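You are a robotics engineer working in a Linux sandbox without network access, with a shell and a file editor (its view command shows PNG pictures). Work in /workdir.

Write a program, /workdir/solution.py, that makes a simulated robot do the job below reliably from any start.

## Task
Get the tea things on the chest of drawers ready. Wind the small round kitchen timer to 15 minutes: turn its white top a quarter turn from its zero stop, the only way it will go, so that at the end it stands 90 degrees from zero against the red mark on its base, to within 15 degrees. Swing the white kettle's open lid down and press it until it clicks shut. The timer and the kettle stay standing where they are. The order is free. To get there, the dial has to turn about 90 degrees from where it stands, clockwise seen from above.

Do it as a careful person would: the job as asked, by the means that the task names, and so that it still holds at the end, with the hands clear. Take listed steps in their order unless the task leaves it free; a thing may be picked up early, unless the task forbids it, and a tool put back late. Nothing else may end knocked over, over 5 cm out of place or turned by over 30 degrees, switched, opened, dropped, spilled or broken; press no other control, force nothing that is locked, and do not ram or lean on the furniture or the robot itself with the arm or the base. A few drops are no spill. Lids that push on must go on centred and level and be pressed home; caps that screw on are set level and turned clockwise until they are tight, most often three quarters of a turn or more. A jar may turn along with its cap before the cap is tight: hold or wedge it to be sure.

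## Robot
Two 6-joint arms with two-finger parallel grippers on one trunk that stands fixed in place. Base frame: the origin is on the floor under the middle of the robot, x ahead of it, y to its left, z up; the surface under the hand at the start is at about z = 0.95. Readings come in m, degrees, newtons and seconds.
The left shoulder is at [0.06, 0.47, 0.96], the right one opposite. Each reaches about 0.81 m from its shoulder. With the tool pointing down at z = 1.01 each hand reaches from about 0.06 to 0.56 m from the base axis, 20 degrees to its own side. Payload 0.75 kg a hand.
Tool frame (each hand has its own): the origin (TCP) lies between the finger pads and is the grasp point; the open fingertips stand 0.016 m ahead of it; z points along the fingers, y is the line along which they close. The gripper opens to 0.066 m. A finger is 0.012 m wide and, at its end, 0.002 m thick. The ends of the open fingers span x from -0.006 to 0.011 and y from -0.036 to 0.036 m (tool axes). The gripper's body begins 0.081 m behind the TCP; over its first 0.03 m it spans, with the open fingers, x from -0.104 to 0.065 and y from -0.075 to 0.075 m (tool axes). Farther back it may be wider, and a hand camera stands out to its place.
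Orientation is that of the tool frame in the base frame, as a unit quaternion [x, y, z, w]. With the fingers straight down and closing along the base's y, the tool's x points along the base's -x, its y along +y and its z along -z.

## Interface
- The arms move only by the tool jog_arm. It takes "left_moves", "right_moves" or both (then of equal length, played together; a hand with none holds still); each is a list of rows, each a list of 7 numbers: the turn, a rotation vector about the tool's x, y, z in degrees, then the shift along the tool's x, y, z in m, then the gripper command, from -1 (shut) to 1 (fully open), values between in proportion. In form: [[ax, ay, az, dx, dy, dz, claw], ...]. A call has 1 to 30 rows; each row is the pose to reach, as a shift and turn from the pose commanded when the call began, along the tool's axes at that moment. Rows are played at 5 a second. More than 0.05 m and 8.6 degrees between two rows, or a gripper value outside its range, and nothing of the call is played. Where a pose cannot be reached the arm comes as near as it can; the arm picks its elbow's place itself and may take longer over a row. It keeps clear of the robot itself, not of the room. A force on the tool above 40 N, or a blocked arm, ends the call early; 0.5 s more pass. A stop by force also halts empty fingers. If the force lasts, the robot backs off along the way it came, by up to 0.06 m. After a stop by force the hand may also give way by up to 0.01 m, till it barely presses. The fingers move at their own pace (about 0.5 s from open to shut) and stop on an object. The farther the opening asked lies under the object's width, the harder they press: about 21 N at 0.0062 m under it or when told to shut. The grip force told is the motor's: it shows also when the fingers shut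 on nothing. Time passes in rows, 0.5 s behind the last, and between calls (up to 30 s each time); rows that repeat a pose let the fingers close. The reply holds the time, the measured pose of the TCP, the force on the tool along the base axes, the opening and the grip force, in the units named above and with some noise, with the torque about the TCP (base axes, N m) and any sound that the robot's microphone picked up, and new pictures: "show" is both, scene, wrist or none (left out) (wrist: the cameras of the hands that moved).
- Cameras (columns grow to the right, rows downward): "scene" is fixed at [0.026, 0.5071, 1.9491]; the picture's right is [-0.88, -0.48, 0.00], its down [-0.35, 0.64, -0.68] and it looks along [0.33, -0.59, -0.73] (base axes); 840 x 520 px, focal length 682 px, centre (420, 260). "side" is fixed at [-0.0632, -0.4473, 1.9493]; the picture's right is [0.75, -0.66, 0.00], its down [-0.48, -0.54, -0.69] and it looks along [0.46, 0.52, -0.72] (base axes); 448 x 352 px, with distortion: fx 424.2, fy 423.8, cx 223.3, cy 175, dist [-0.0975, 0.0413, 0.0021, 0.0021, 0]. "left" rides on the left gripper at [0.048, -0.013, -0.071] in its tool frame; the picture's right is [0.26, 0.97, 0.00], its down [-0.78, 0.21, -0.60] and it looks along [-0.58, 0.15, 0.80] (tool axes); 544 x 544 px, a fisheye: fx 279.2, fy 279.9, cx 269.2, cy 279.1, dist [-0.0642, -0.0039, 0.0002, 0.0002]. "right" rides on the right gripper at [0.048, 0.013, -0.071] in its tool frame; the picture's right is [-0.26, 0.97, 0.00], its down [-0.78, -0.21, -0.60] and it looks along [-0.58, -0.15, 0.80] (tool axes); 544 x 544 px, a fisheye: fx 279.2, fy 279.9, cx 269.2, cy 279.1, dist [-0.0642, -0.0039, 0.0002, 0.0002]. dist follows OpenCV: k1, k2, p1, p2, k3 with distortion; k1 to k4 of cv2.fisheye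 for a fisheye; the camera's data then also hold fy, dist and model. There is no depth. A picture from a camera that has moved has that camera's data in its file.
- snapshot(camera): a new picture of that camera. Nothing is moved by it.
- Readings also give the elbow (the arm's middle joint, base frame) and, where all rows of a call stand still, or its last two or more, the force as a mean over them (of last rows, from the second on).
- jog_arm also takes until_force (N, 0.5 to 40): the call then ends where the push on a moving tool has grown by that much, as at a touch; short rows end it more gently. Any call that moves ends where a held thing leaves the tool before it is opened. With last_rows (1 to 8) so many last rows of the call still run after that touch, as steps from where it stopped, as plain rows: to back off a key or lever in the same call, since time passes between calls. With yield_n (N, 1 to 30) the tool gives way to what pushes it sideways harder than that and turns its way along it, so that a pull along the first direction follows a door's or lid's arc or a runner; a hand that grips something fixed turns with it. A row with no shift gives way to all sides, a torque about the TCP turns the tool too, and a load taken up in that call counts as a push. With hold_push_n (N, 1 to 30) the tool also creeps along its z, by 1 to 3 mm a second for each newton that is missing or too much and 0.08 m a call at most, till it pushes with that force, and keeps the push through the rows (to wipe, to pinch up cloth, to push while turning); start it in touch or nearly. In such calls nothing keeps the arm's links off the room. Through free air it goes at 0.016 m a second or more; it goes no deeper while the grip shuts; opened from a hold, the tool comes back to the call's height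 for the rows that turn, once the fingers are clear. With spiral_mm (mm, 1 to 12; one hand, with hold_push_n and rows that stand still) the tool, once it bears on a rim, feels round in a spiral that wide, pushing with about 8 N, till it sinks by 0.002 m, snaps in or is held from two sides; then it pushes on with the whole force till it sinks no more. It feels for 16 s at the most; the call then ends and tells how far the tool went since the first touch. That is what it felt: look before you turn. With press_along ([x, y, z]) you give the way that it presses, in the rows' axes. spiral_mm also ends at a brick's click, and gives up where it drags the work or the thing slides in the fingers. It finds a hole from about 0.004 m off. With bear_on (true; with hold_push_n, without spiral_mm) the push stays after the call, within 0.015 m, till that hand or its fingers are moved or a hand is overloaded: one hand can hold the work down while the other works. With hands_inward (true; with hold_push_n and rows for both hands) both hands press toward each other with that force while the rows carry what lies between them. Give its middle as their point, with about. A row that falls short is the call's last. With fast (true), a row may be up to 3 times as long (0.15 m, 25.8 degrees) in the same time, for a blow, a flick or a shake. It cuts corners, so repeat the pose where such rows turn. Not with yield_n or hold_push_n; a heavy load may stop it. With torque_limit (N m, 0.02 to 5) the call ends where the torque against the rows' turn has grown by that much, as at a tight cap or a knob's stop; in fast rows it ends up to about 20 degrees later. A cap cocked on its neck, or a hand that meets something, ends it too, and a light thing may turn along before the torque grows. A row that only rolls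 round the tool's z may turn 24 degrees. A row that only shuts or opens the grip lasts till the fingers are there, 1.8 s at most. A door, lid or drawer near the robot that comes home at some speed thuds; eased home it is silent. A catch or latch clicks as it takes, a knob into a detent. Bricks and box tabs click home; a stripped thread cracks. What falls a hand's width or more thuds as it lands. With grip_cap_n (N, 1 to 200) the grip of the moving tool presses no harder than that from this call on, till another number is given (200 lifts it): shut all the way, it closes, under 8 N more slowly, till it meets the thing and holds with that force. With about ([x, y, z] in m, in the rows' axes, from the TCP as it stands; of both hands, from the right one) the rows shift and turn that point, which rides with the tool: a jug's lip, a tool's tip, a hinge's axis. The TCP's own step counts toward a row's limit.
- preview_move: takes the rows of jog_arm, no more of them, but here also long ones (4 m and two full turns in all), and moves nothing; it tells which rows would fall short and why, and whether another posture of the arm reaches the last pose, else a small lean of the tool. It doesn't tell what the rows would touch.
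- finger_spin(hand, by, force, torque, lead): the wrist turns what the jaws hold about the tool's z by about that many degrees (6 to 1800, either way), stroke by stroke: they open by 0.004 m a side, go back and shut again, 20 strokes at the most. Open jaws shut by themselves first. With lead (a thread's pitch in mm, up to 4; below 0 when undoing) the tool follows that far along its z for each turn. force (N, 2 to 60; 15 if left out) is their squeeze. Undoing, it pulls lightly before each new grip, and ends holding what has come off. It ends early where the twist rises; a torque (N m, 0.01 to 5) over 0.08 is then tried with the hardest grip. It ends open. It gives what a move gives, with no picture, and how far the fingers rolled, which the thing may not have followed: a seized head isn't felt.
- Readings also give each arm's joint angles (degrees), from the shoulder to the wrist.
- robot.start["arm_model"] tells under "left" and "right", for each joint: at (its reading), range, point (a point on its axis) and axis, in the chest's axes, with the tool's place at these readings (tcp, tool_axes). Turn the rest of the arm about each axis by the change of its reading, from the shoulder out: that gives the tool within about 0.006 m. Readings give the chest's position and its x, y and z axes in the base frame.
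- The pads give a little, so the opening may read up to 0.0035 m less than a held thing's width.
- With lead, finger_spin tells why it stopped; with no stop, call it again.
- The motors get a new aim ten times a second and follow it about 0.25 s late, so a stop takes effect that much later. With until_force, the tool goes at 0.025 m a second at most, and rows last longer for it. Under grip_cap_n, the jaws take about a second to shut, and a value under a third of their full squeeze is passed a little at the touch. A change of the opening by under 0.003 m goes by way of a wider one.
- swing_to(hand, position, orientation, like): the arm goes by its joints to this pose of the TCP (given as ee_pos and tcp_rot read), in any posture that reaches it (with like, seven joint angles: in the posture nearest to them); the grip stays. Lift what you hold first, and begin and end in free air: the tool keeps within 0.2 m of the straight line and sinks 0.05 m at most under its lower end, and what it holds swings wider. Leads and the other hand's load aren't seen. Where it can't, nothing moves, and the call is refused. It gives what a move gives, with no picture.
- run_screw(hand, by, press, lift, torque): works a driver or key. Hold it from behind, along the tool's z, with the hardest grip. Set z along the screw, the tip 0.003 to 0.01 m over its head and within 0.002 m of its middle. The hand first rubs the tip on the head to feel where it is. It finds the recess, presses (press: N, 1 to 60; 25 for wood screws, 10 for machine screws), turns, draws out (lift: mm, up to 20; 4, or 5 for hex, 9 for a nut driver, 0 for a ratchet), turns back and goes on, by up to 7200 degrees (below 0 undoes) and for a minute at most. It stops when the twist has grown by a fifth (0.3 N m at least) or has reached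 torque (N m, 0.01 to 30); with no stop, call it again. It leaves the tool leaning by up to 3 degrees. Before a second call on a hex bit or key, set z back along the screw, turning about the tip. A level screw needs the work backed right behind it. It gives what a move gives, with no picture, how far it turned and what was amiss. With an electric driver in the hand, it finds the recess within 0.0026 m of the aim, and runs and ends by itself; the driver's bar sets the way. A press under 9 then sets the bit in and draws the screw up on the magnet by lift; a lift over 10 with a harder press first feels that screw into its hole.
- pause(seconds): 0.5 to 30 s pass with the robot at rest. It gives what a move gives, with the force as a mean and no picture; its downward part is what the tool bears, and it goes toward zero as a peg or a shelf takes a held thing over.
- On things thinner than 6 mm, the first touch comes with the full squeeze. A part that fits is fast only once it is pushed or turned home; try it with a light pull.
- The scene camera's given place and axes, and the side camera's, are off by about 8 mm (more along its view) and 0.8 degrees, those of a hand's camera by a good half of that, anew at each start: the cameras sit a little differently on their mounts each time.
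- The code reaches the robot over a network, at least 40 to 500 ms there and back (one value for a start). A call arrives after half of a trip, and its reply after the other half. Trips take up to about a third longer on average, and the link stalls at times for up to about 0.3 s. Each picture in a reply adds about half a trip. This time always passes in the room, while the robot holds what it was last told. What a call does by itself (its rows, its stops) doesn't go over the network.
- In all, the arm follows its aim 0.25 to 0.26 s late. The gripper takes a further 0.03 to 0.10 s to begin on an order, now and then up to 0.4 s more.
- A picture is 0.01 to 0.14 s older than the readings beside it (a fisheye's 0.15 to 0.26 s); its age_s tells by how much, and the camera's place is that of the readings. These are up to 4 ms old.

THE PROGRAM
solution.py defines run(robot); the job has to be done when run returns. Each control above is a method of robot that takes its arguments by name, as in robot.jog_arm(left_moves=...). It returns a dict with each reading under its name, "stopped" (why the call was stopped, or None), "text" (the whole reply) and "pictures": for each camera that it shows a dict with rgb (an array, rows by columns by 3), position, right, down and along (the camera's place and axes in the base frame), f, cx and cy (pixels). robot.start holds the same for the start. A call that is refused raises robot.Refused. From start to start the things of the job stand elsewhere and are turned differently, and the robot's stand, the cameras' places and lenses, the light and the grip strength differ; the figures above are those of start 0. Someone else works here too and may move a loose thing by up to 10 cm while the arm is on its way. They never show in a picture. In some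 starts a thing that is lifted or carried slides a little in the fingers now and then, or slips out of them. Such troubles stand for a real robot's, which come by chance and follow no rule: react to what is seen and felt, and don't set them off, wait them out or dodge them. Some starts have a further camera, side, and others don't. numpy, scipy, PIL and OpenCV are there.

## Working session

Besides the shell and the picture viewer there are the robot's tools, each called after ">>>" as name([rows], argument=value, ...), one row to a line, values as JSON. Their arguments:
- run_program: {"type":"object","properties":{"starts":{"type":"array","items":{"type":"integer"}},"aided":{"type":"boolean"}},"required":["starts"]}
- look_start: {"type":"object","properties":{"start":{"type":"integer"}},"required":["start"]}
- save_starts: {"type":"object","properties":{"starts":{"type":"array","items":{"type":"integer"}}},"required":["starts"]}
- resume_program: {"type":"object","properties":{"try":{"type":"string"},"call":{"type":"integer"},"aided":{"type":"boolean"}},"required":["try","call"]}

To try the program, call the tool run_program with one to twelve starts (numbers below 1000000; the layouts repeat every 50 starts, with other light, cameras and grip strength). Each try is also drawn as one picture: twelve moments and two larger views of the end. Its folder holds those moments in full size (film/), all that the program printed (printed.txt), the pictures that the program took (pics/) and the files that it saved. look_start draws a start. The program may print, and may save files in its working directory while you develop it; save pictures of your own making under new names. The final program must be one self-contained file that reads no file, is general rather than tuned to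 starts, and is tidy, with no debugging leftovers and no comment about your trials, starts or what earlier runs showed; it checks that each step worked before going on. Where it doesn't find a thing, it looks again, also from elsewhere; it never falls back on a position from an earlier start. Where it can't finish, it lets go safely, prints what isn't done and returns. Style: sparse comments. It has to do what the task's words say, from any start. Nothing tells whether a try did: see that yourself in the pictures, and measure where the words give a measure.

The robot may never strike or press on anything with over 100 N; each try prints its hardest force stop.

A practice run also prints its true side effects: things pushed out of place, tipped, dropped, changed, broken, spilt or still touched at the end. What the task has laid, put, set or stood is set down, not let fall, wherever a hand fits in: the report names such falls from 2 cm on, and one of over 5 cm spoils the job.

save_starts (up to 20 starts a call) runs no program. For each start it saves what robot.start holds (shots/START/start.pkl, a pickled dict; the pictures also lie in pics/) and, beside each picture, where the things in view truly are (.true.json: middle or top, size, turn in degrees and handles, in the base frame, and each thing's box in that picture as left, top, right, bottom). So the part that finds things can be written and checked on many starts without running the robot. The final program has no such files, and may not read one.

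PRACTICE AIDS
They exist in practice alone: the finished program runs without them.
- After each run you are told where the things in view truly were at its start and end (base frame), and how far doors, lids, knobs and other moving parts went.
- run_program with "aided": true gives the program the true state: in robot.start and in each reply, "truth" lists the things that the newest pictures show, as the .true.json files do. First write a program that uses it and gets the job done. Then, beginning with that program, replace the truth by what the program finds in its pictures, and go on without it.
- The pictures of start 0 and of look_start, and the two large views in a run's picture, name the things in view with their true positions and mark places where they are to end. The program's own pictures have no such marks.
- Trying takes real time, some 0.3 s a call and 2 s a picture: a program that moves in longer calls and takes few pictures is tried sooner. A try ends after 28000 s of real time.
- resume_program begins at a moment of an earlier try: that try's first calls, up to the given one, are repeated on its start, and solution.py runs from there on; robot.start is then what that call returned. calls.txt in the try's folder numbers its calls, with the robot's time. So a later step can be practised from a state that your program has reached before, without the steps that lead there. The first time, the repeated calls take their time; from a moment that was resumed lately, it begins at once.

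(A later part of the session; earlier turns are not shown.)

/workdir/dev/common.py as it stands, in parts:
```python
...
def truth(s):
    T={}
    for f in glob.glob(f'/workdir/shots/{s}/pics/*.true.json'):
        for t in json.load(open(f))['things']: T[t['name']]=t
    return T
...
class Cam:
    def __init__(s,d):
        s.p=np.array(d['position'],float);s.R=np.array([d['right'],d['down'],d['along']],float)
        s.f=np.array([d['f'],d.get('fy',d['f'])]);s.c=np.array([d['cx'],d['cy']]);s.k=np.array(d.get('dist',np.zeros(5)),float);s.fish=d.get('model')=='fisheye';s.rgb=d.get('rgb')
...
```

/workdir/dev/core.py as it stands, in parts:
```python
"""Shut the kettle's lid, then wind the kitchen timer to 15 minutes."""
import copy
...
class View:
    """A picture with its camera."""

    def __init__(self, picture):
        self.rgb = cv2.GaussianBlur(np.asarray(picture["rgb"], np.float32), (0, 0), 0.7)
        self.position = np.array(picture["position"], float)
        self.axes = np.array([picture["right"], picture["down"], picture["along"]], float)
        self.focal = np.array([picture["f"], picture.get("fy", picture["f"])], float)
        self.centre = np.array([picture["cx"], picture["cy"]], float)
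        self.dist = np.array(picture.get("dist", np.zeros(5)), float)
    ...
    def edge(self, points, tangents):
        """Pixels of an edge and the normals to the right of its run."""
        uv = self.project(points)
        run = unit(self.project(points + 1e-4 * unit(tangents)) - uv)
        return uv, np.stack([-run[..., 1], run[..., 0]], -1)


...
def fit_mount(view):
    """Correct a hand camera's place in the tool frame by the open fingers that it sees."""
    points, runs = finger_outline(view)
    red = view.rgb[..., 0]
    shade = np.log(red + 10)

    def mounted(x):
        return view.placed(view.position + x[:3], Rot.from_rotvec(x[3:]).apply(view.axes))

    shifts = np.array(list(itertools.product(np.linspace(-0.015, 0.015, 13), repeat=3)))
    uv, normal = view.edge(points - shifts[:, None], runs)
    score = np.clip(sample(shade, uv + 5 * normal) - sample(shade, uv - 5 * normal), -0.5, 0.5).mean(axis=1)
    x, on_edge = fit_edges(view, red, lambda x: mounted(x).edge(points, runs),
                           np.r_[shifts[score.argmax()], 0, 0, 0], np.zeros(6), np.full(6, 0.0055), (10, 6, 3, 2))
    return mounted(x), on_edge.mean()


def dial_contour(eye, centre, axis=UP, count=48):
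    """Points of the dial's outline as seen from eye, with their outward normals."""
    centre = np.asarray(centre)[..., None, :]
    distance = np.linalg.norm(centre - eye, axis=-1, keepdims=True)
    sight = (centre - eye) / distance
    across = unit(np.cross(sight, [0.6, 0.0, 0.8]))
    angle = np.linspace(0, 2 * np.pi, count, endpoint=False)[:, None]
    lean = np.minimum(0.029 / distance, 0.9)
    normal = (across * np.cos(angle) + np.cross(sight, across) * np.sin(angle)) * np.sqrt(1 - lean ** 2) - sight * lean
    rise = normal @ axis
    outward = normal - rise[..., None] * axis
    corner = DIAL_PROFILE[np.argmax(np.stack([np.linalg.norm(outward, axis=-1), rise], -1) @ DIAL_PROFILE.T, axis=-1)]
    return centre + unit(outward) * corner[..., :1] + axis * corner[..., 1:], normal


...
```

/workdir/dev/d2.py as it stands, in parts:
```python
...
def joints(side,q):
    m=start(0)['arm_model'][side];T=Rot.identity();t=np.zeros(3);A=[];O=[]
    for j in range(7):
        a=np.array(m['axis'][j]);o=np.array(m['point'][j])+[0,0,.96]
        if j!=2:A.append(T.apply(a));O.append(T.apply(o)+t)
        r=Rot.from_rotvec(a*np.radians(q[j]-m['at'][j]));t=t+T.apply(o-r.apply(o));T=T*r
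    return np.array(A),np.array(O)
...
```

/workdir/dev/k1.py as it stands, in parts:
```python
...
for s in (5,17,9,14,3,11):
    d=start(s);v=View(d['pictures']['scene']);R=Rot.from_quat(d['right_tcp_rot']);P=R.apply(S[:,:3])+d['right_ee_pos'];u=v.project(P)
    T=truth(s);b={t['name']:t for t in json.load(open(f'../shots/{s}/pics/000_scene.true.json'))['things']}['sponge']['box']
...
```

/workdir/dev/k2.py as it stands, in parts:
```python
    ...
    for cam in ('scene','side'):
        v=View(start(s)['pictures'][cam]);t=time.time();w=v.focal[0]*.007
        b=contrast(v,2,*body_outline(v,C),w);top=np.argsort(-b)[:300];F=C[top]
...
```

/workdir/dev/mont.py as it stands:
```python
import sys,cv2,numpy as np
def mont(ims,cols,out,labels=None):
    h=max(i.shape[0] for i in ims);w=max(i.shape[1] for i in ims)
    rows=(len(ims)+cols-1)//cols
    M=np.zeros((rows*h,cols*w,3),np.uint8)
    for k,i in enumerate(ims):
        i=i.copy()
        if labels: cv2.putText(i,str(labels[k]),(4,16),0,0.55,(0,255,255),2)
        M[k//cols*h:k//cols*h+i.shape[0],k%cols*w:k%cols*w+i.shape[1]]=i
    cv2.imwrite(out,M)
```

```bash
cd /workdir/dev; cat > main.py <<'E'
"""Shut the kettle's lid, then wind the kitchen timer to 15 minutes."""
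import copy
from typing import NamedTuple

import cv2
import numpy as np
from scipy.ndimage import gaussian_filter1d, grey_closing, map_coordinates, median_filter
from scipy.optimize import least_squares
from scipy.spatial.transform import Rotation as Rot

UP = np.array([0.0, 0.0, 1.0])
CIRCLE = np.arange(360)
TOP_Z = 0.95
WORKSPACE = np.array([0.45, 0.0, TOP_Z]), (0.3, 0.65, 0)

# Outline of the open finger on the +y side (tool frame); edges are (from, to, samples).
FINGER = np.array([
    [19.7, 54.6, -36.4], [8.8, 34.8, 15.1], [9.0, 32.9, 15.3], [-0.9, 32.8, 15.2],
    [-25.8, 39.8, -52.7], [-22.7, 41.2, -58.8], [-19.7, 41.2, -59.3], [-19.2, 41.2, -61.0],
    [-19.4, 41.2, -71.3], [3.7, 41.0, -56.1], [17.7, 41.4, -55.9], [16.2, 40.1, -50.1],
    [9.7, 39.9, -43.2], [6.0, 38.8, -24.8]]) / 1000
FINGER_EDGES = [(0, 1, 14), (2, 3, 6), (3, 4, 18), (5, 6, 2), (7, 8, 4), (10, 9, 4), (12, 11, 3), (13, 12, 4)]
# The hand as balls: x, y, z in the tool frame, and radius.
HAND_BALLS = np.array([
    [4, 35, 10, 8], [4, -35, 10, 8], [0, 45, -20, 18], [0, -45, -20, 18], [0, 52, -55, 28], [0, -52, -55, 28],
    [0, 50, -95, 32], [0, -50, -95, 32], [50, 0, -78, 20], [-82, 0, -113, 34], [0, 0, -140, 45],
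    [0, 0, -200, 40]]) / 1000
TIPS = np.array([0.0, 0.0, 0.016])

# The kettle's own axes: origin at its foot, x toward the spout. The lid's: origin at the hinge, z outward.
BODY_HEIGHTS, BODY_RADII = [0.017, 0.03, 0.08, 0.19], [0.075, 0.077, 0.073, 0.06]
HINGE = np.array([-0.062, 0.0, 0.199])
LID_OPEN = 82.0
LID_RIM = np.array([[min(0.062 + 0.06 * np.cos(a), 0.111), 0.06 * np.sin(a), 0.0]
                    for a in np.radians(np.arange(-160, 161, 10))])

DIAL_HEIGHT = 0.048
DIAL_RADIUS = 0.031
DIAL_PROFILE = np.array([[31.0, -13.0], [31.1, 4.4], [28.2, 10.1], [25.0, 12.2], [20.0, 14.0]]) / 1000
# The print on the dial in degrees from its zero: numerals with their widths, and ticks, alike on both halves.
NUMERALS = {0: 8, 60: 15, 120: 15, 240: 15, 300: 15}
TICKS = 6 * np.array([0, 2, 3, 5, 6, 9, 10, 13, 14, 17, 20, 21, 24, 25, 28, 29])
# A little past the quarter turn, since the wound timer runs back.
DIAL_GOAL = 93.0
DIAL_TOLERANCE = 6.0
GRIP_DEPTH = 0.005
PRESS_DEPTH = 0.012
PRESS_TILT = 0.0


class Setback(Exception):
    """A step did not work out."""


def unit(v):
    return v / (np.linalg.norm(v, axis=-1, keepdims=True) + 1e-12)


def dot(a, b):
    return np.sum(a * b, axis=-1)


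def wrap(angle):
    return (angle + 180) % 360 - 180


def level(azimuth):
    a = np.radians(azimuth)
    return np.stack([np.cos(a), np.sin(a), 0 * a], -1)


def bearing(v):
    return np.degrees(np.arctan2(v[..., 1], v[..., 0]))


def turn(axes, *angles):
    return Rot.from_euler(axes, np.stack(np.broadcast_arrays(*angles), -1), degrees=True)


def tool_frame(heading, lean):
    """Fingers down, their tips swung toward the heading by the lean; they close on a level line."""
    return turn("ZY", heading, 180 - lean)


def combinations(*values):
    return [v.ravel() for v in np.meshgrid(*values)]


def grid(middle, span, step):
    return middle + np.stack(combinations(*(np.arange(-s, s + step / 2, step) for s in span)), -1)


def peak(places, scores):
    near = np.linalg.norm(places - places[scores.argmax()], axis=1) < 0.025
    return places[near & (scores > scores.max() - 0.05)].mean(axis=0)


def sample(image, uv):
    return map_coordinates(image, [uv[..., 1], uv[..., 0]], order=1, mode="nearest")


class Pose(NamedTuple):
    position: np.ndarray
    rotation: Rot

    def point(self, local):
        return self.position + self.rotation.apply(local)

    def local(self, point):
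        return self.rotation.inv().apply(point - self.position)


class View:
    """A picture with its camera."""

    def __init__(self, picture):
        self.rgb = cv2.GaussianBlur(np.asarray(picture["rgb"], np.float32), (0, 0), 0.7)
        self.red, self.green, self.blue = np.log(self.rgb + 10).transpose(2, 0, 1)
        self.position = np.array(picture["position"], float)
        self.axes = np.array([picture["right"], picture["down"], picture["along"]], float)
        self.focal = np.array([picture["f"], picture.get("fy", picture["f"])], float)
        self.centre = np.array([picture["cx"], picture["cy"]], float)
        self.dist = np.array(picture.get("dist", np.zeros(5)), float)
        self.fisheye = picture.get("model") == "fisheye"

    def placed(self, position, axes):
        view = copy.copy(self)
        view.position, view.axes = position, axes
        return view

    def project(self, points):
        q = (points - self.position) @ self.axes.T
        k = self.dist
        if self.fisheye:
            r = np.hypot(q[..., 0], q[..., 1]) + 1e-12
            t = np.minimum(np.arctan2(r, q[..., 2]), 1.8)
            xy = q[..., :2] * (t * np.polyval([*k[3::-1], 1], t * t) / r)[..., None]
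        else:
            depth = np.maximum(q[..., 2], 1e-3)
            x, y = q[..., 0] / depth, q[..., 1] / depth
            r = np.minimum(x * x + y * y, 1.5)
            gain = np.polyval([k[4], k[1], k[0], 1], r)
            xy = np.stack([x * gain + 2 * k[2] * x * y + k[3] * (r + 2 * x * x),
                           y * gain + 2 * k[3] * x * y + k[2] * (r + 2 * y * y)], -1)
        return xy * self.focal + self.centre

    def pixels(self, length, place):
        return self.focal[0] * length / np.linalg.norm(place - self.position)

    def shows(self, uv):
        height, width = self.red.shape
        inside = np.all((uv > 1) & (uv < [width - 2, height - 2]), axis=-1)
        if self.fisheye:
            inside &= np.linalg.norm(uv - self.centre, axis=-1) < self.focal[0]
        return inside

    def edge(self, points, tangents):
        """Pixels of an edge and the normals to the right of its run."""
        uv = self.project(points)
        run = unit(self.project(points + 1e-4 * unit(tangents)) - uv)
        return uv, np.stack([-run[..., 1], run[..., 0]], -1)

    def contrast(self, shade, outline, width):
        """How clearly outlines part dark from bright, from -1 to 1."""
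        uv, normal = outline
        step = sample(shade, uv + width * normal) - sample(shade, uv - width * normal)
        return (np.clip(step / 0.55, -1, 1) * self.shows(uv)).mean(axis=-1)


def fit_edges(view, channel, outline, x, spread, reaches, mean=None):
    """Fit outline(x), pixels with normals from dark to bright; gives x and the share that lies on edges."""
    image = view.rgb[..., channel]
    mean = x if mean is None else mean
    for reach in reaches:
        uv, normal = outline(x)
        steps = np.arange(-reach, reach + 0.01, 0.25)
        line = uv[:, None] + normal[:, None] * steps[:, None]
        rise = sample(image, line + normal[:, None]) - sample(image, line - normal[:, None])
        best = np.argmax(rise * (1 - 0.3 * (steps / max(reach, 6)) ** 2), axis=1)
        index = np.arange(len(uv))
        found = line[index, best]
        valid = (rise[index, best] > 6) & (best > 0) & (best < len(steps) - 1) & view.shows(found)

        def misses(x):
            uv, normal = outline(x)
            return dot(uv - found, normal) * valid

        def cost(x):
            miss = misses(x) / (reach / 4)
            return np.r_[1.5 * np.sign(miss) * np.sqrt(np.log1p(miss ** 2)), (x - mean) / spread]

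        x = least_squares(cost, x, x_scale=spread, max_nfev=12).x
    return x, np.mean(valid & (np.abs(misses(x)) < reaches[-1] * 0.6))


def fit_mount(view):
    """Correct a hand camera's place in the tool frame by the open fingers that it sees."""
    points = np.vstack([np.linspace(FINGER[a], FINGER[b], n + 2)[1:-1] for a, b, n in FINGER_EDGES])
    runs = np.vstack([np.tile(FINGER[b] - FINGER[a], (n, 1)) for a, b, n in FINGER_EDGES])
    points, runs = np.vstack([points, points * [1, -1, 1]]), np.vstack([runs, runs * [-1, 1, -1]])

    def mounted(x):
        return view.placed(view.position + x[:3], Rot.from_rotvec(x[3:]).apply(view.axes))

    shifts = grid(0, [0.015] * 3, 0.0025)
    shift = shifts[view.contrast(view.red, view.edge(points - shifts[:, None], runs), 5).argmax()]
    x, quality = fit_edges(view, 0, lambda x: mounted(x).edge(points, runs), np.r_[shift, 0, 0, 0],
                           0.0055, (10, 6, 3, 2), mean=np.zeros(6))
    return mounted(x), quality


class Kettle(NamedTuple):
    foot: np.ndarray
    yaw: float
    lid: float

    def on_lid(self, points, angle):
        return self.foot + turn("ZY", self.yaw, 0).apply(HINGE) + turn("ZY", self.yaw, -angle).apply(points)

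    def lid_outline(self, view):
        rim = self.on_lid(LID_RIM, self.lid)
        uv, normal = view.edge(rim, np.gradient(rim, axis=-2))
        return uv, normal * np.sign(dot(normal, uv - uv.mean(axis=-2, keepdims=True)))[..., None]

    def body_outline(self, view):
        """The lower part of the white body: its two sides and its near bottom edge."""
        side = np.linspace(0.035, 0.13, 6)
        height = np.r_[side[::-1], np.full(9, BODY_HEIGHTS[0]), side][:, None]
        around = bearing(view.position - self.foot) + np.r_[[-90] * 6, np.linspace(-70, 70, 9), [90] * 6]
        points = self.foot + level(around) * np.interp(height, BODY_HEIGHTS, BODY_RADII) + UP * height
        return view.edge(points, -np.gradient(points, axis=-2))

    def posts(self):
        """Upright cylinders around it: the middle of the top, and the radius."""
        parts = [(0, 0.11, 0.077), (0, 0.21, 0.068), (0.06, 0.2, 0.022), (0.012, 0.228, 0.015), (-0.11, 0.2, 0.035)]
        if self.lid:
            parts.append((-0.055, 0.31, 0.055))
        return [[*(self.foot + ahead * level(self.yaw) + top * UP), radius] for ahead, top, radius in parts]


def find_kettle(view, known):
    """Search the whole top for the kettle. A shut lid does not show its yaw: that is taken from the known one."""
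    feet = grid(*WORKSPACE, 0.006)[:, None]
    width = view.pixels(0.007, WORKSPACE[0])
    body = view.contrast(view.blue, Kettle(feet, 0, 0).body_outline(view), width)
    likely = np.argsort(-body)[:300]
    lids = [(yaw, LID_OPEN) for yaw in range(-180, 180, 5)] + ([(known.yaw, 0)] if known else [])
    scores = np.array([view.contrast(view.red, Kettle(feet[likely], *lid).lid_outline(view), width) for lid in lids])
    scores = (scores + body[likely]) / 2
    if scores.max() < 0.68:
        return None
    i, j = np.unravel_index(scores.argmax(), scores.shape)
    yaw, angle = lids[i]

    def kettle(x):
        return Kettle(np.r_[x[:2], TOP_Z], x[2], angle)

    def outline(x):
        return np.concatenate([kettle(x).body_outline(view), kettle(x).lid_outline(view)], axis=1)

    spread = np.array([0.02, 0.02, 15 if angle else 0.1])
    return kettle(fit_edges(view, 0, outline, np.r_[feet[likely[j], 0, :2], yaw], spread, (5, 3))[0])


def fit_lid(view, guess):
    """The kettle as a hand camera shows it by its lid, open or down."""
    feet = grid(guess.foot, (0.06, 0.06, 0.03), 0.006)
    width = view.pixels(0.008, guess.foot + HINGE[2] * UP)
    scores = {angle: view.contrast(view.red, Kettle(feet[:, None], guess.yaw, angle).lid_outline(view), width)
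              for angle in (LID_OPEN, 0)}
    for angle, score in scores.items():
        if score.max() > 0.7:
            x, quality = fit_edges(view, 0, lambda x: Kettle(x[:3], x[3], angle).lid_outline(view),
                                   np.r_[peak(feet, score), guess.yaw], np.array([0.01, 0.01, 0.01, 2]), (12, 8, 5))
            if quality > 0.45:
                return Kettle(x[:3], x[3], angle)
    raise Setback("the hand camera does not show the lid")


def dial_contour(eye, centre, count):
    """Points of the dial's outline as seen from eye, with their outward normals."""
    centre = centre[..., None, :]
    distance = np.linalg.norm(centre - eye, axis=-1, keepdims=True)
    sight = (centre - eye) / distance
    across = unit(np.cross(sight, [0.6, 0.0, 0.8]))
    angle = np.linspace(0, 2 * np.pi, count, endpoint=False)[:, None]
    lean = np.minimum(0.029 / distance, 0.9)
    normal = (across * np.cos(angle) + np.cross(sight, across) * np.sin(angle)) * np.sqrt(1 - lean ** 2) - sight * lean
    outward = normal * [1, 1, 0]
    support = np.stack([np.linalg.norm(outward, axis=-1), normal[..., 2]], -1) @ DIAL_PROFILE.T
    corner = DIAL_PROFILE[support.argmax(axis=-1)]
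    return centre + unit(outward) * corner[..., :1] + UP * corner[..., 1:], normal


def find_dial(view, middle, span, least):
    """The place near middle that looks most like a white knob on brown wood, if it scores at least that."""
    places = grid(middle, span, 0.005)
    hub = view.project(places)[:, None]
    spokes = view.project(dial_contour(view.position, places, 16)[0]) - hub
    inner, outer = hub + 0.75 * spokes, hub + 1.25 * spokes
    warmth = view.red - view.green
    white = np.minimum(sample(view.blue, inner), sample(view.blue, hub + 0.3 * spokes))
    step = np.clip((white - sample(view.blue, outer)) / 0.7, -1, 1)
    brown = np.clip((sample(warmth, outer) - sample(warmth, inner)) / 0.1, -1, 1)
    scores = ((0.7 * step + 0.3 * brown) * view.shows(outer)).mean(axis=1)
    return peak(places, scores) if scores.max() > least else None


def fit_dial(view, guess, span):
    def outline(centre):
        points, normal = dial_contour(view.position, centre, 64)
        return view.edge(points, np.cross(points - view.position, normal))

    for start in (find_dial(view, guess, (span, span, 0), 0.6), guess):
        if start is not None:
            size = view.pixels(DIAL_RADIUS, start)
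            centre, quality = fit_edges(view, 2, outline, start, 0.02, (4 + size / 5, 3 + size / 10, 4, 3))
            if quality > 0.6:
                return centre
    raise Setback("the hand camera does not show the timer")


def unroll(view, shade, centre, azimuths, low, high):
    """The mean shade of a band round the timer's side."""
    points = centre + DIAL_RADIUS * level(azimuths) + UP * np.linspace(low, high, 8)[:, None, None]
    return sample(shade, view.project(points)).mean(axis=0)


def zero_scores(view, centre):
    """For each azimuth, how well the dial's print agrees with its zero standing there."""
    aside = np.arange(-58, 59)
    azimuths = bearing(view.position - centre) + aside
    weight = np.cos(np.radians(aside))
    on_dial = azimuths - CIRCLE[:, None]
    numerals = sum(np.abs(wrap(on_dial - at)) < width / 2 for at, width in NUMERALS.items())
    ticks = sum(np.abs(wrap(2 * (on_dial - at))) < 2 for at in TICKS)
    scores = np.zeros(len(CIRCLE))
    for printed, low, high in ((numerals, -0.004, 0.003), (ticks, -0.0105, -0.0055)):
        shade = unroll(view, view.green, centre, azimuths, low, high)
        ink = np.vstack([grey_closing(shade, 21) - shade, gaussian_filter1d(1.0 * printed, 1.7)])
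        ink = unit((ink - np.average(ink, axis=1, weights=weight ** 2)[:, None]) * weight)
        scores += ink[1:] @ ink[0] / 2
    return scores


def find_mark(view, centre):
    """The azimuth of the red mark on the timer's base, if it shows."""
    azimuths = bearing(view.position - centre) + np.arange(-75, 76)
    redness = gaussian_filter1d(unroll(view, view.red - view.green, centre, azimuths, -0.023, -0.015), 1.5)
    redness = (redness - median_filter(redness, 41))[15:-15]
    return azimuths[15 + redness.argmax()] if redness.max() > 0.15 else None


class Arm:
    """Kinematics. A posture is the wrist's bearing, radius and height from the shoulder, and its three angles."""

    def __init__(self, start, side):
        model = start["arm_model"][side]
        joints = np.array([*np.array(model["point"])[[1, 3, 5]], model["tcp"]])
        self.shoulder = start["chest position"] + joints[0] @ np.array(start["chest axes"])
        self.upper, self.fore, self.tool = np.linalg.norm(np.diff(joints, axis=0), axis=1)

    def forearm(self, azimuth, radius, height):
        span = np.hypot(radius, height)
        droop = np.arccos(np.clip((self.fore ** 2 + span ** 2 - self.upper ** 2) / (2 * self.fore * span), -1, 1))
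        return turn("ZY", azimuth, np.degrees(droop - np.arctan2(height, radius)))

    def posture(self, place, rotation, point=TIPS):
        """The posture that brings this point of the tool to the place."""
        wrist = place - rotation.apply(point + self.tool * UP) - self.shoulder
        polar = bearing(wrist), np.hypot(wrist[..., 0], wrist[..., 1]), wrist[..., 2]
        angles = (self.forearm(*polar).inv() * rotation * turn("ZY", 0, -90)).as_euler("XYX", degrees=True)
        return np.concatenate([np.stack(polar, -1), angles], -1)

    def pose(self, posture):
        azimuth, radius, height, *angles = posture.T
        rotation = self.forearm(azimuth, radius, height) * turn("XYX", *angles) * turn("ZY", 0, 90)
        wrist = self.shoulder + level(azimuth) * posture[..., 1:2] + UP * posture[..., 2:3]
        return Pose(wrist + rotation.apply(self.tool * UP), rotation)

    def reaches(self, posture):
        _, radius, height, twist, bend, roll = posture.T
        return ((np.hypot(radius, height) < self.upper + self.fore - 0.012) & (radius > 0.14)
                & (np.abs(twist) < 80) & (bend > 14) & (bend < 118) & (np.abs(roll) < 165))

    def clearance(self, postures, posts):
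        """For each posture, the gap between the hand and the nearest of some upright cylinders."""
        pose = self.pose(postures)
        posts = np.array(posts)
        apart = np.stack([pose.point(ball[:3]) for ball in HAND_BALLS], -2)[..., None, :] - posts[:, :3]
        beside, above = np.hypot(apart[..., 0], apart[..., 1]) - posts[:, 3], apart[..., 2]
        gap = np.where((beside > 0) & (above > 0), np.hypot(beside, above), np.maximum(beside, above))
        return (gap - HAND_BALLS[:, 3:]).min(axis=(-2, -1))


class Hand(Arm):
    """One arm with its gripper and camera. Postures are true ones: the readings plus the wrist's slack."""

    def __init__(self, robot, side):
        super().__init__(robot.start, side)
        self.robot, self.side = robot, side
        self.claw = 1.0
        self.clicks = 0
        self.slack = np.zeros(6)
        self.mount, self.mount_quality = None, -1
        self.take(robot.start)
        self.home = self.aim = self.read

    def take(self, reply):
        self.reply = reply
        self.read = self.posture(self.reading("ee_pos"), Rot.from_quat(self.reading("tcp_rot")), 0)
        self.clicks += "click" in reply["text"]

    def reading(self, name):
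        return np.array(self.reply[f"{self.side}_{name}"])

    @property
    def now(self):
        return self.read + self.slack

    def play(self, aims, **options):
        for part in np.array_split(np.array(aims), -(-len(aims) // 22)):
            origin, poses = self.pose(self.aim), self.pose(part)
            rows = np.c_[(origin.rotation.inv() * poses.rotation).as_rotvec(degrees=True),
                         origin.local(poses.position), np.full(len(part), self.claw)]
            self.take(self.robot.jog_arm(**{f"{self.side}_moves": rows.tolist()}, **options))
            self.aim = self.read if self.reply["stopped"] else part[-1]
            if self.reply["stopped"]:
                raise Setback(self.reply["stopped"])

    def glide(self, aim, step):
        poses = self.pose(np.linspace(self.aim, aim, 21))
        shifts = np.linalg.norm(np.diff(poses.position, axis=0), axis=1)
        turns = np.degrees((poses.rotation[1:] * poses.rotation[:-1].inv()).magnitude())
        count = int(20 * max(shifts.max() / step, turns.max() / 7.5)) + 1
        self.play([*np.linspace(self.aim, aim, count + 1)[1:], aim])

    def move(self, posture, step=0.025):
        self.glide(posture - self.slack, step)

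    def settle(self, posture, within=1.0):
        """Go on to a posture nearby, making up for the joints' sag till the tips are that near it sideways."""
        for _ in range(4):
            self.glide(self.aim + posture - self.now, 0.005)
            miss = self.pose(posture).local(self.pose(self.now).point(TIPS))
            if np.hypot(miss[0] / 2, miss[1]) < within:
                return

    def travel(self, goal, posts):
        """Move through free air, drawn in and up as far as it takes to pass the posts."""
        routes = []
        for inward, upward in ((0, 0), (0.03, 0.04), (0.08, 0.06), (0.15, 0.1)):
            bends = np.array([self.now, goal]) + [0, -inward, upward, 0, 0, 0]
            bends[:, 1] = np.maximum(bends[:, 1], 0.14)
            path = np.linspace([self.now, *bends], [*bends, goal], 25).reshape(-1, 6)
            routes.append((min(self.clearance(path, posts).min(), 0.04) - 0.02 * inward, list(bends) if inward else []))
        for posture in [*max(routes, key=lambda route: route[0])[1], goal]:
            self.move(posture)

    def grip(self, claw):
        if claw != self.claw:
            self.claw = claw
            self.play([self.aim] * 2)

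    def back_off(self, distance, rise=0.0):
        position, rotation = self.pose(self.aim)
        self.glide(self.posture(position + rise * UP, rotation, distance * UP), 0.01)

    def look(self):
        reply = self.robot.snapshot(camera=self.side)
        self.clicks += "click" in reply["text"]
        view = View(reply["pictures"][self.side])
        if self.mount_quality < 0.85:
            read = self.pose(self.read)
            mount, quality = fit_mount(view.placed(read.local(view.position), read.rotation.inv().apply(view.axes)))
            if quality > self.mount_quality:
                self.mount, self.mount_quality = mount, quality
        pose = self.pose(self.now)
        return view.placed(pose.point(self.mount.position), pose.rotation.apply(self.mount.axes))
E
python - <<'E'
from common import *
from main import *
np.set_printoptions(suppress=True,precision=3)
s=start(0);a=Arm(s,'right');print(vars(a))
q=a.posture(np.array(s['right_ee_pos']),Rot.from_quat(s['right_tcp_rot']),0);print(q,s['right_joint angles']);p=a.pose(q);print(p.position,p.rotation.as_quat())
for l in pickle.load(open('../runs/004_start0/log.pkl','rb'))[-11:-8]: print(a.posture(l['p'],Rot.from_quat(l['q']),0),l['j'])
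print(repr(s['text'][:300]))
E
```

```text
{'shoulder': array([ 0.06, -0.47,  0.96]), 'upper': np.float64(0.30580987557631295), 'fore': np.float64(0.3000370810416606), 'tool': np.float64(0.19970650965854866)}
[  0.022   0.242   0.398  -0.12  108.959   0.328] [-0.1, -19.3, 0.0, 90.8, -0.1, 108.9, 0.2]
[ 0.3   -0.47   1.158] [ 0.003  1.    -0.001 -0.004]
[ 28.891   0.409   0.338  27.799  34.514 -29.507] [28.8, 10.5, 0.0, 69.1, 28.0, 34.5, -29.7]
[ 31.479   0.42    0.337  23.96   33.966 -25.042] [31.5, 13.1, 0.0, 65.7, 23.9, 34.1, -25.0]
[ 33.746   0.432   0.334  20.185  33.838 -21.07 ] [33.8, 15.6, 0.0, 62.5, 19.9, 34.0, -20.9]
'clock: 0.0\nleft_ee_pos: [0.3005, 0.4709, 1.1583]\nleft_tcp_rot: [0.0, 1.0, 0.0, -0.004]\nleft_wrist_force: [0.2, 0.6, -0.9]\nleft_wrist_torque: [-0.02, 0.05, 0.04]\nleft_grip_width: 0.0662\nleft_finger_force: 0.1\nleft_joint angles: [-0.1, -19.2, 0.0, 90.7, 0.0, 108.9, -0.2]\nleft_elbow: [0.017, 0.4675, 1.'
```

```bash
cd /workdir/dev; cat >> main.py <<'E'


class Job:
    """The two steps, and what is known of the kettle and the timer."""

    def __init__(self, robot):
        self.robot = robot
        self.hands = [Hand(robot, side) for side in ("right", "left")]
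        self.hand = None
        self.kettle = self.dial = self.mark = None
        self.sightings = []
        self.wound = 0.0
        self.latched = False

    def posts(self, timer=True):
        posts = [[0, 0, TOP_Z, 10]] + (self.kettle.posts() if self.kettle else [])
        if timer and self.dial is not None:
            posts.append([*(self.dial + DIAL_PROFILE[-1, 1] * UP), DIAL_RADIUS])
        return posts

    def ease(self, hand, postures, room):
        """0 for postures with that much room round the hand, -1 with none; -inf where it cannot go."""
        gap = hand.clearance(postures, self.posts(timer=False))
        return np.where(hand.reaches(postures) & (gap > 0.008), np.minimum(gap / room, 1) - 1, -np.inf)

    def park(self):
        if self.hand:
            self.hand.travel(self.hand.home, self.posts())
            self.hand = None

    def snapshot(self, camera):
        return View(self.robot.snapshot(camera=camera)["pictures"][camera])

    def overviews(self):
        """Pictures of the whole top, from one place after another."""
        yield self.snapshot("scene")
        if "side" in self.robot.start["pictures"]:
            yield self.snapshot("side")
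        for share in (1.0, 0.5):
            for hand in self.hands:
                self.hand = hand
                hand.travel(np.array([share * bearing(WORKSPACE[0] - hand.shoulder), 0.2, 0.5, 0, 80, 0]), self.posts())
                views = self.snapshot("scene"), hand.look()
                self.park()
                yield from views

    def survey(self, views):
        """Update the places of the kettle and the timer; tells for each whether it was found."""
        kettle = dial = None
        for view in views:
            kettle = kettle or find_kettle(view, self.kettle)
            if dial is None:
                dial = find_dial(view, WORKSPACE[0] + DIAL_HEIGHT * UP, WORKSPACE[1], 0.8)
            if kettle and dial is not None:
                break
        self.kettle = kettle or self.kettle
        self.dial = self.dial if dial is None else dial
        return kettle is not None, dial is not None

    def plan_push(self):
        """The hand, its orientation and the spot on the lid, beside the knob, for a push from behind."""
        kettle, plans = self.kettle, []
        for hand in self.hands:
            ahead = bearing(kettle.foot - hand.shoulder)
            spot = np.array([0.08, 0.027 * np.sign(wrap(kettle.yaw - ahead)), 0.005])
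            aside, lean = combinations(np.arange(-60, 61, 5), np.arange(50, 81, 2))
            frames = tool_frame(ahead + aside, lean)
            places = [kettle.on_lid(spot, angle) for angle in (LID_OPEN, 55, 25, 0)]
            askew = np.abs(wrap(ahead + aside - kettle.yaw))
            fits = np.all([hand.reaches(hand.posture(place, frames)) for place in places], axis=0) & (askew < 70)
            merit = np.where(fits, -lean - 0.2 * askew - np.maximum(askew - 45, 0), -np.inf)
            plans.append((merit.max(), hand, frames[merit.argmax()], spot))
        return best_plan(plans, "the lid")

    def face_lid(self):
        """Bring a hand near the lid in stages, and find the lid anew at each."""
        for distance in (0.14, 0.08):
            hand, frame, spot = self.plan_push()
            if hand is not self.hand:
                self.park()
            self.hand = hand
            hand.travel(hand.posture(self.kettle.on_lid(spot * [1, 0, 1], LID_OPEN), frame, TIPS + distance * UP),
                        self.posts())
            self.kettle = fit_lid(hand.look(), self.kettle)
        return hand, frame, spot

    def shut_lid(self):
        if not self.survey(self.overviews())[0]:
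            raise Setback("the kettle was not found")
        hand, frame, spot = self.face_lid()
        clicks = hand.clicks
        force = 8 if self.kettle.lid else 16
        try:
            hand.grip(-1.0)
            hand.move(hand.posture(self.kettle.on_lid(spot + 0.025 * UP, LID_OPEN), frame), 0.01)
            hand.play([hand.posture(self.kettle.on_lid(spot, angle), frame) - hand.slack
                       for angle in np.linspace(LID_OPEN + 15, 10, 30)])
            hand.press_down(force)
        finally:
            hand.back_off(0.02, rise=0.04)
            hand.back_off(0.13)
            hand.grip(1.0)
            hand.renew_aim()
            self.latched |= hand.clicks > clicks
        self.kettle = fit_lid(hand.look(), self.kettle)
        if self.kettle.lid:
            self.latched = False
            raise Setback("the lid is still open")
        if not self.latched:
            raise Setback("the lid is down, but no click was heard")

    def sight(self, span=0.02):
        """Find the dial in a hand's picture. Its sightings together also give the slack in the wrist."""
        hand = self.hand
        seen = hand.pose(hand.now).local(fit_dial(hand.look(), self.dial, span))
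        if self.sightings is not None:
            self.sightings.append((hand.read, seen))
            hand.fit_slack(self.sightings, TOP_Z + DIAL_HEIGHT)
        shift = hand.pose(hand.now).point(seen) - self.dial
        self.dial = self.dial + shift
        if self.kettle:
            self.kettle = self.kettle._replace(foot=self.kettle.foot + shift)
        return seen

    def face_timer(self, hand):
        """Bring this hand over the timer, unless it is there."""
        if hand is self.hand:
            return
        self.park()
        self.hand, self.sightings = hand, []
        aside, lean = combinations(np.arange(-90, 91, 10), np.arange(10, 61, 5))
        for stage, distance in enumerate((0.19, 0.13, 0.08)):
            frames = tool_frame(bearing(self.dial - hand.shoulder) + aside, lean)
            postures = hand.posture(self.dial, frames, distance * UP)
            merit = self.ease(hand, postures, 0.06) - 0.005 * lean - 0.001 * np.abs(aside)
            hand.travel(*best_plan(zip(merit, postures), "the timer"), self.posts())
            if stage == 0:
                self.survey([self.snapshot("scene")])
            self.sight(0.06)

    def mark_visibility(self, eyes):
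        """How well a mark at each azimuth would show from these places, from 0 to 1."""
        return np.clip((unit(eyes - self.dial) @ level(CIRCLE).T - 0.25) / 0.45, 0, 1)

    def plan_view(self, odds):
        """The hand and the posture that are likeliest to show the red mark."""
        plans = []
        for hand in self.hands:
            ahead = bearing(self.dial - hand.shoulder)
            roll, lean = combinations(np.arange(-160, 161, 10), np.arange(0, 46, 7.5))
            frames = turn("ZYZ", ahead, 180 - lean, roll)
            for spot in np.array([[-0.075, 0, 0.03], [-0.06, 0, 0.05], [-0.035, 0, 0.065], [0, 0, 0.08]]):
                postures = hand.posture(self.dial, frames, spot)
                eyes = hand.pose(postures).point(self.hand.mount.position)
                merit = (self.mark_visibility(eyes) @ odds / odds.sum() + self.ease(hand, postures, 0.035)
                         - 0.0005 * np.abs(roll) - 0.001 * lean - 0.35 * (hand is not self.hand))
                merit[hand.clearance(postures, self.posts()) < 0.02] = -np.inf
                merit[hand.pose(postures).point(TIPS)[:, 2] < self.dial[2] + 0.01] = -np.inf
                plans.append((merit.max(), hand, frames[merit.argmax()], spot))
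        return best_plan(plans, "a view of the timer")

    def read_dial(self):
        """Degrees from the dial's zero to the red mark, or None if the mark does not show from anywhere."""
        scores = np.zeros(len(CIRCLE))
        prior = 1.0 if self.mark is None else 0.02 + np.exp(-(wrap(CIRCLE - self.mark) / 15) ** 2)
        for _ in range(6):
            odds = np.roll(np.exp((scores - scores.max()) / 0.1), round(self.wound)) + 0.002
            hand, frame, spot = self.plan_view(prior * gaussian_filter1d(odds, 6, mode="wrap"))
            self.face_timer(hand)
            hand.travel(hand.posture(self.dial, frame, spot), self.posts())
            self.sight(0.03)
            view = hand.view()
            fresh = zero_scores(view, self.dial)
            scores += fresh
            mark = find_mark(view, self.dial)
            if mark is not None:
                readings = np.arange(-20, 160)
                zeros = np.round(mark - readings).astype(int) % 360
                best = scores[zeros].argmax()
                if fresh[zeros[best]] > 0.4:
                    self.mark = mark
                    return float(readings[best])
            prior = prior * (1 - 0.98 * self.mark_visibility(view.position) ** 0.5)
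        return None

    def plan_grip(self, angle, hands):
        """The hand, heading, lean and stroke for a turn: upright if reach and the kettle allow, and all of it."""
        plans = []
        for hand in hands:
            aside, lean = combinations(np.arange(-120, 121, 10), np.arange(0, 46, 2.5))
            middle = bearing(self.dial - hand.shoulder) + aside
            for strokes in (1, 2, 3):
                stroke = angle / strokes
                ease = np.min([self.ease(hand, hand.posture(self.dial, tool_frame(middle + part * stroke, lean),
                                                            TIPS + above * UP), 0.025)
                               for part in np.linspace(-0.5, 0.5, 7) for above in (0, 0.03)], axis=0)
                merit = ease - 0.02 * lean - 0.0003 * np.abs(aside) - 0.4 * strokes - 0.1 * (hand is not self.hand)
                best = merit.argmax()
                plans.append((merit[best], hand, middle[best] + stroke / 2, lean[best], stroke))
        return best_plan(plans, "the timer's dial")

    def turn_dial(self, angle):
        """One clockwise stroke. The hand bears down meanwhile, or the base would turn along."""
        self.face_timer(self.plan_grip(angle, self.hands)[0])
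        hand, heading, lean, stroke = self.plan_grip(angle, [self.hand])
        frame = tool_frame(heading, lean)

        def over_dial(height):
            return hand.posture(self.dial - GRIP_DEPTH * UP, frame, TIPS + height * UP)

        hand.travel(hand.within_reach(over_dial(0.06)), self.posts())
        try:
            for height in (0.045, 0.032, 0.02):
                hand.settle(hand.within_reach(over_dial(height)))
                self.sight()
            self.sightings = None
            hand.settle(over_dial(0.014), within=0.001)
            hand.settle(over_dial(0.007), within=0.0012)
            hand.settle(over_dial(0))
            miss = self.sight() - TIPS - frame.inv().apply(GRIP_DEPTH * UP)
            if np.abs(miss).max() > 0.005:
                raise Setback("the fingers are not round the dial")
            hand.grip(-1.0)
            if abs(hand.reading("grip_width") - 2 * DIAL_RADIUS) > 0.004:
                raise Setback("the fingers do not hold the dial")
            self.wound += hand.twist(self.dial, stroke)
        finally:
            hand.grip(1.0)
            hand.back_off(0.06)

    def wind_timer(self):
        if not self.survey(self.overviews())[1]:
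            raise Setback("the timer was not found")
        self.face_timer(self.plan_grip(DIAL_GOAL - self.wound, self.hands)[0])
        for strokes_left in range(6, -1, -1):
            reading = self.read_dial()
            self.wound = self.wound if reading is None else reading
            if abs(self.wound - DIAL_GOAL) <= DIAL_TOLERANCE:
                break
            if not strokes_left:
                raise Setback(f"the dial stands at {self.wound:.0f} degrees")
            self.turn_dial(DIAL_GOAL - self.wound)
        if reading is None:
            raise Setback("the dial was turned, but the red mark was not seen to check it")

    def attempt(self, step):
        """Try a step a few times, clearing the hands after each; gives why it failed, or None."""
        for _ in range(4):
            try:
                self.park()
                step()
                self.park()
                return None
            except (Setback, self.robot.Refused) as setback:
                reason = str(setback)
        try:
            self.park()
        except (Setback, self.robot.Refused):
            reason += "; the hand could not be drawn back"
        return reason


def best_plan(plans, what):
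    merit, *plan = max(plans, key=lambda plan: plan[0])
    if merit == -np.inf:
        raise Setback(f"{what} is out of reach")
    return plan


def run(robot):
    job = Job(robot)
    for name, step in (("shutting the kettle's lid", job.shut_lid), ("winding the timer", job.wind_timer)):
        reason = job.attempt(step)
        print(f"Not done: {name}: {reason}." if reason else f"Done: {name}.")
E
python - <<'E'
s=open('main.py').read()
a=s.index('    def back_off(');b=s.index('class Job:')
s=s[:a]+'''    def back_off(self, distance, rise=0.0):
        position, rotation = self.pose(self.aim)
        self.glide(self.within_reach(self.posture(position + rise * UP, rotation, distance * UP)), 0.01)

    def press_down(self, force):
        down = self.pose(self.now).rotation.inv().apply(-UP)
        self.play([self.aim] * 15, hold_push_n=force, press_along=down.tolist())
        self.aim = self.read

    def renew_aim(self):
        """Pressing shifts the commanded pose by an unknown amount; an absolute move makes it known again."""
        self.aim = self.read
        self.take(self.robot.swing_to(hand=self.side, position=self.reading("ee_pos").tolist(),
                                      orientation=self.reading("tcp_rot").tolist(),
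                                      like=self.reading("joint angles").tolist()))

    def twist(self, centre, angle):
        """Turn clockwise about the vertical through centre, bearing down; gives how far the hand went round."""
        start, sag = self.pose(self.now), self.aim - self.now
        turns = turn("ZY", np.linspace(0, -angle, int(abs(angle) / 5) + 2), 0)
        level_aims = self.posture(centre, turns * start.rotation, start.local(centre)) + sag
        aims = level_aims - [0, 0, PRESS_DEPTH, 0, 0, 0]
        tilt = Rot.from_rotvec(PRESS_TILT * np.cross(start.rotation.apply(UP), -UP))
        wrists = self.pose(aims).point(-self.tool * UP)
        aims = self.posture(wrists, turns * tilt * turns.inv() * self.pose(aims).rotation, -self.tool * UP)
        self.play([*np.linspace(self.aim, aims[0], 5)[1:], aims[0]])
        self.play([*aims, aims[-1]])
        self.glide(level_aims[-1], 0.004)
        return -(self.pose(self.now).rotation * start.rotation.inv()).as_rotvec(degrees=True)[2]

    def look(self):
        reply = self.robot.snapshot(camera=self.side)
        self.clicks += "click" in reply["text"]
        self.picture = View(reply["pictures"][self.side])
        if self.mount_quality < 0.85:
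            read = self.pose(self.read)
            mount, quality = fit_mount(self.picture.placed(read.local(self.picture.position),
                                                           read.rotation.inv().apply(self.picture.axes)))
            if quality > self.mount_quality:
                self.mount, self.mount_quality = mount, quality
        return self.view()

    def view(self):
        pose = self.pose(self.now)
        return self.picture.placed(pose.point(self.mount.position), pose.rotation.apply(self.mount.axes))

    def fit_slack(self, sightings, height):
        """Fit the wrist's slack to sightings (reading, place in the tool frame) of one thing at a known height."""
        reads, seen = map(np.array, zip(*sightings))
        sight = unit(seen - self.mount.position)

        def misses(x):
            miss = self.pose(reads + np.r_[0, 0, 0, x[3:]]).local(x[:3]) - seen
            return miss - 0.7 * sight * dot(miss, sight)[:, None]

        def cost(x):
            return np.r_[misses(x).ravel() / 0.0008, (x[2] - height) / 0.006, x[3:] / 3]

        x = least_squares(cost, np.r_[self.pose(self.read).point(seen[-1]), 0, 0, 0], x_scale="jac").x
        if np.abs(misses(x)).max() > 0.005 or np.abs(x[3:]).max() > 10:
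            self.slack = np.zeros(6)
            raise Setback("the timer has been moved")
        self.slack = np.r_[0, 0, 0, x[3:]]


'''+s[b:]
s=s.replace('''    def clearance(self, postures, posts):''','''    def within_reach(self, posture):
        """The posture, with the wrist drawn in if the arm is too short for it."""
        radius = np.sqrt((self.upper + self.fore - 0.005) ** 2 - posture[2] ** 2)
        return np.r_[posture[0], min(posture[1], radius), posture[2:]]

    def clearance(self, postures, posts):''')
open('main.py','w').write(s)
E
cat > wrap.py <<'E'


import pickle as _pk, traceback as _tb, time as _time
_LOG=dict(calls=[],pics=[]);_OUT=[];_S={}
np.set_printoptions(suppress=True,precision=4,linewidth=200)
def _say(*a,loud=False):
    t=' '.join(map(str,a));_OUT.append(f"{_S.get('clock',0):6.1f} "+t)
    if loud:print(t)
class _Proxy:
    def __init__(s,r): s._r=r;s.start=r.start;s.Refused=r.Refused
    def __getattr__(s,n):
        def f(**k):
            try:r=getattr(s._r,n)(**k)
            except s._r.Refused as e:_say('REFUSED',n,e,loud=True);raise
            _S['clock']=r.get('clock',_S.get('clock',0))
            ex=[l for l in r['text'].split('\n') if l and not l.startswith(('left_','right_','chest','clock','left joints','right joints','stops so far'))]
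            if ex and n!='snapshot':_say('TEXT',n,ex,loud='click' not in ex[0])
            for cam,p in (r.get('pictures') or {}).items():
                T={t['name']:t for t in r.get('truth') or []};_S['T']=T
                h=_S['job'].hand
                _LOG['pics'].append(dict(cam=cam,pic={**p,'rgb':cv2.imencode('.png',p['rgb'])[1]},truth=T,read=h and h.read,slack=h and h.slack,dial=_S['job'].dial,kettle=_S['job'].kettle and tuple(_S['job'].kettle)))
                _say('pic',len(_LOG['pics'])-1,cam,[[t[k] for k in('centre','now','yaw','tilt') if k in t] for t in T.values() if t['name'] in('dial','kitchen timer','kettle lid')])
            return r
        return f
def _hook(owner,name,show,loud=False):
    f=owner[name] if isinstance(owner,dict) else getattr(owner,name)
    def g(*a,**k):
        try:r=f(*a,**k)
        except Setback as e:
            _say('SETBACK',name,e,loud=name in('shut_lid','wind_timer'));raise
        _say(' ',name,show(r,*a,**k),loud=loud);return r
    if isinstance(owner,dict):owner[name]=g
    else:setattr(owner,name,g)
def _st(r,h,*a,**k):
    _LOG['calls'].append(dict(side=h.side,aim=h.aim,read=h.read,slack=h.slack,F=h.reading('wrist_force'),T=h.reading('wrist_torque'),j=h.reading('joint angles'),opt=k))
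    p=h.pose(h.now)
    return f"{h.side[0]} tips {p.point(TIPS)} lead {((h.pose(h.aim).position-h.pose(h.read).position)*1000).round(1)} rv {(p.rotation*tool_frame(0,0).inv()).as_euler('ZYX',degrees=True).round(1)} F {h.reading('wrist_force')} Tz {h.reading('wrist_torque')[2]} w {h.reading('grip_width')} {h.reading('finger_force')} span {np.hypot(*h.read[1:3]):.3f}"
_hook(Hand,'play',_st)
_hook(Hand,'renew_aim',_st)
_hook(Hand,'twist',lambda r,*a:round(r,1))
_hook(globals(),'fit_mount',lambda r,*a:f"{r[0].position} {r[1]:.2f}")
_hook(globals(),'fit_lid',lambda r,*a:r)
_hook(globals(),'fit_edges',lambda r,*a,**k:round(r[1],2))
_hook(globals(),'find_mark',lambda r,v,c:f"{r} cam az {bearing(v.position-c):.0f} el {np.degrees(np.arcsin(unit(v.position-c)[2])):.0f}")
_hook(globals(),'zero_scores',lambda r,*a:f"{r.argmax()} {r.max():.2f}")
_hook(Job,'survey',lambda r,j,*a:f"{r} {j.kettle} {j.dial}")
_hook(Job,'sight',lambda r,j,*a:f"seen {((r-TIPS)*1000).round(1)} dial {j.dial} slack {j.hand.slack[3:].round(1)}")
_hook(Job,'plan_push',lambda r,*a:f"{r[0].side} {(r[1]*tool_frame(0,0).inv()).as_euler('ZYX',degrees=True).round()}")
_hook(Job,'plan_grip',lambda r,*a:_S.setdefault('pg',0)*0*0 or _S.update(grip=f"{r[0].side} head {r[1]:.0f} lean {r[2]} stroke {r[3]:.0f}") or _S['grip'])
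_hook(Job,'turn_dial',lambda r,*a:_S['grip'],loud=True)
_hook(Job,'read_dial',lambda r,j:f"{r} mark {j.mark and round(j.mark)} true {[[t[k] for k in('now','yaw') if k in t] for t in _S['T'].values() if t['name'] in('dial','kitchen timer')]} pics {len(_LOG['pics'])} t {_S['clock']}",loud=True)
_hook(Job,'shut_lid',lambda *a:'ok');_hook(Job,'wind_timer',lambda *a:'ok')
_init=Job.__init__
def _ini(j,r): _S['job']=j;_init(j,r)
Job.__init__=_ini
_run=run
def run(robot):
    try:_run(_Proxy(robot))
    except Exception:_say(_tb.format_exc(),loud=True)
    finally:
        _pk.dump(_LOG,open('log.pkl','wb'));open('trace.txt','w').write('\n'.join(_OUT)+'\n')
E
cat > p1.py <<'E'
from common import *
from main import *
import time
np.set_printoptions(suppress=True,precision=3)
class R: pass
for s in range(40):
    r=R();r.start=start(s);j=Job(r);T=truth(s);t=time.time()
    f=j.survey([View(r.start['pictures']['scene'])]);t1=time.time()-t
    j.dial=np.array(T['dial']['centre']);j.kettle=Kettle(np.array(T['kettle lid']['pivot'])+[0,.062,-.199],90.,LID_OPEN)
    h,fr,sp=j.plan_push();j.kettle=j.kettle._replace(lid=0);t=time.time()
    g=j.plan_grip(93,j.hands);t2=time.time()-t;H=g[0];az=bearing(j.dial-H.shoulder)
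    gap=H.clearance(H.posture(j.dial,tool_frame(g[1]-np.linspace(0,g[3],10),g[2])),j.kettle.posts()).min()
    j.hand=H;H.mount=R();H.mount.position=np.array([.048,0,-.071]);mk=T['kitchen timer']['yaw']-90
    h2,f2,sp=j.plan_view(np.exp(-(wrap(CIRCLE-mk)/8)**2));P=h2.posture(j.dial,f2,sp);e=h2.pose(P).point(H.mount.position)
    print(s,f,h.side,(fr*tool_frame(0,0).inv()).as_euler('ZYX',degrees=True).round()[:2],'|',H.side,f"aside {g[1]-g[3]/2-az:.0f} lean {g[2]} stroke {g[3]} gap {gap:.3f} | view {h2.side} mk {wrap(mk-az):.0f} vis {j.mark_visibility(e)[int(mk)%360]:.2f} gap {h2.clearance(P,j.posts()):.3f} {sp} t {t1:.2f} {t2:.2f}")
E
python p1.py
```

```text
0 (True, True) right [ 55. -52.] | left aside 0 lean 0.0 stroke 93.0 gap 0.110 | view left mk -87 vis 1.00 gap 0.048 [-0.075  0.     0.03 ] t 0.46 0.30
1 (True, True) right [ 56. -66.] | right aside 0 lean 0.0 stroke 93.0 gap 0.045 | view right mk 168 vis 1.00 gap 0.048 [-0.075  0.     0.03 ] t 0.39 0.30Traceback (most recent call last):
  File "/workdir/dev/p1.py", line 13, in <module>
    j.hand=H;H.mount=R();H.mount.position=np.array([.048,0,-.071]);mk=T['kitchen timer']['yaw']-90
                                                                      ~^^^^^^^^^^^^^^^^^
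KeyError: 'kitchen timer'
```

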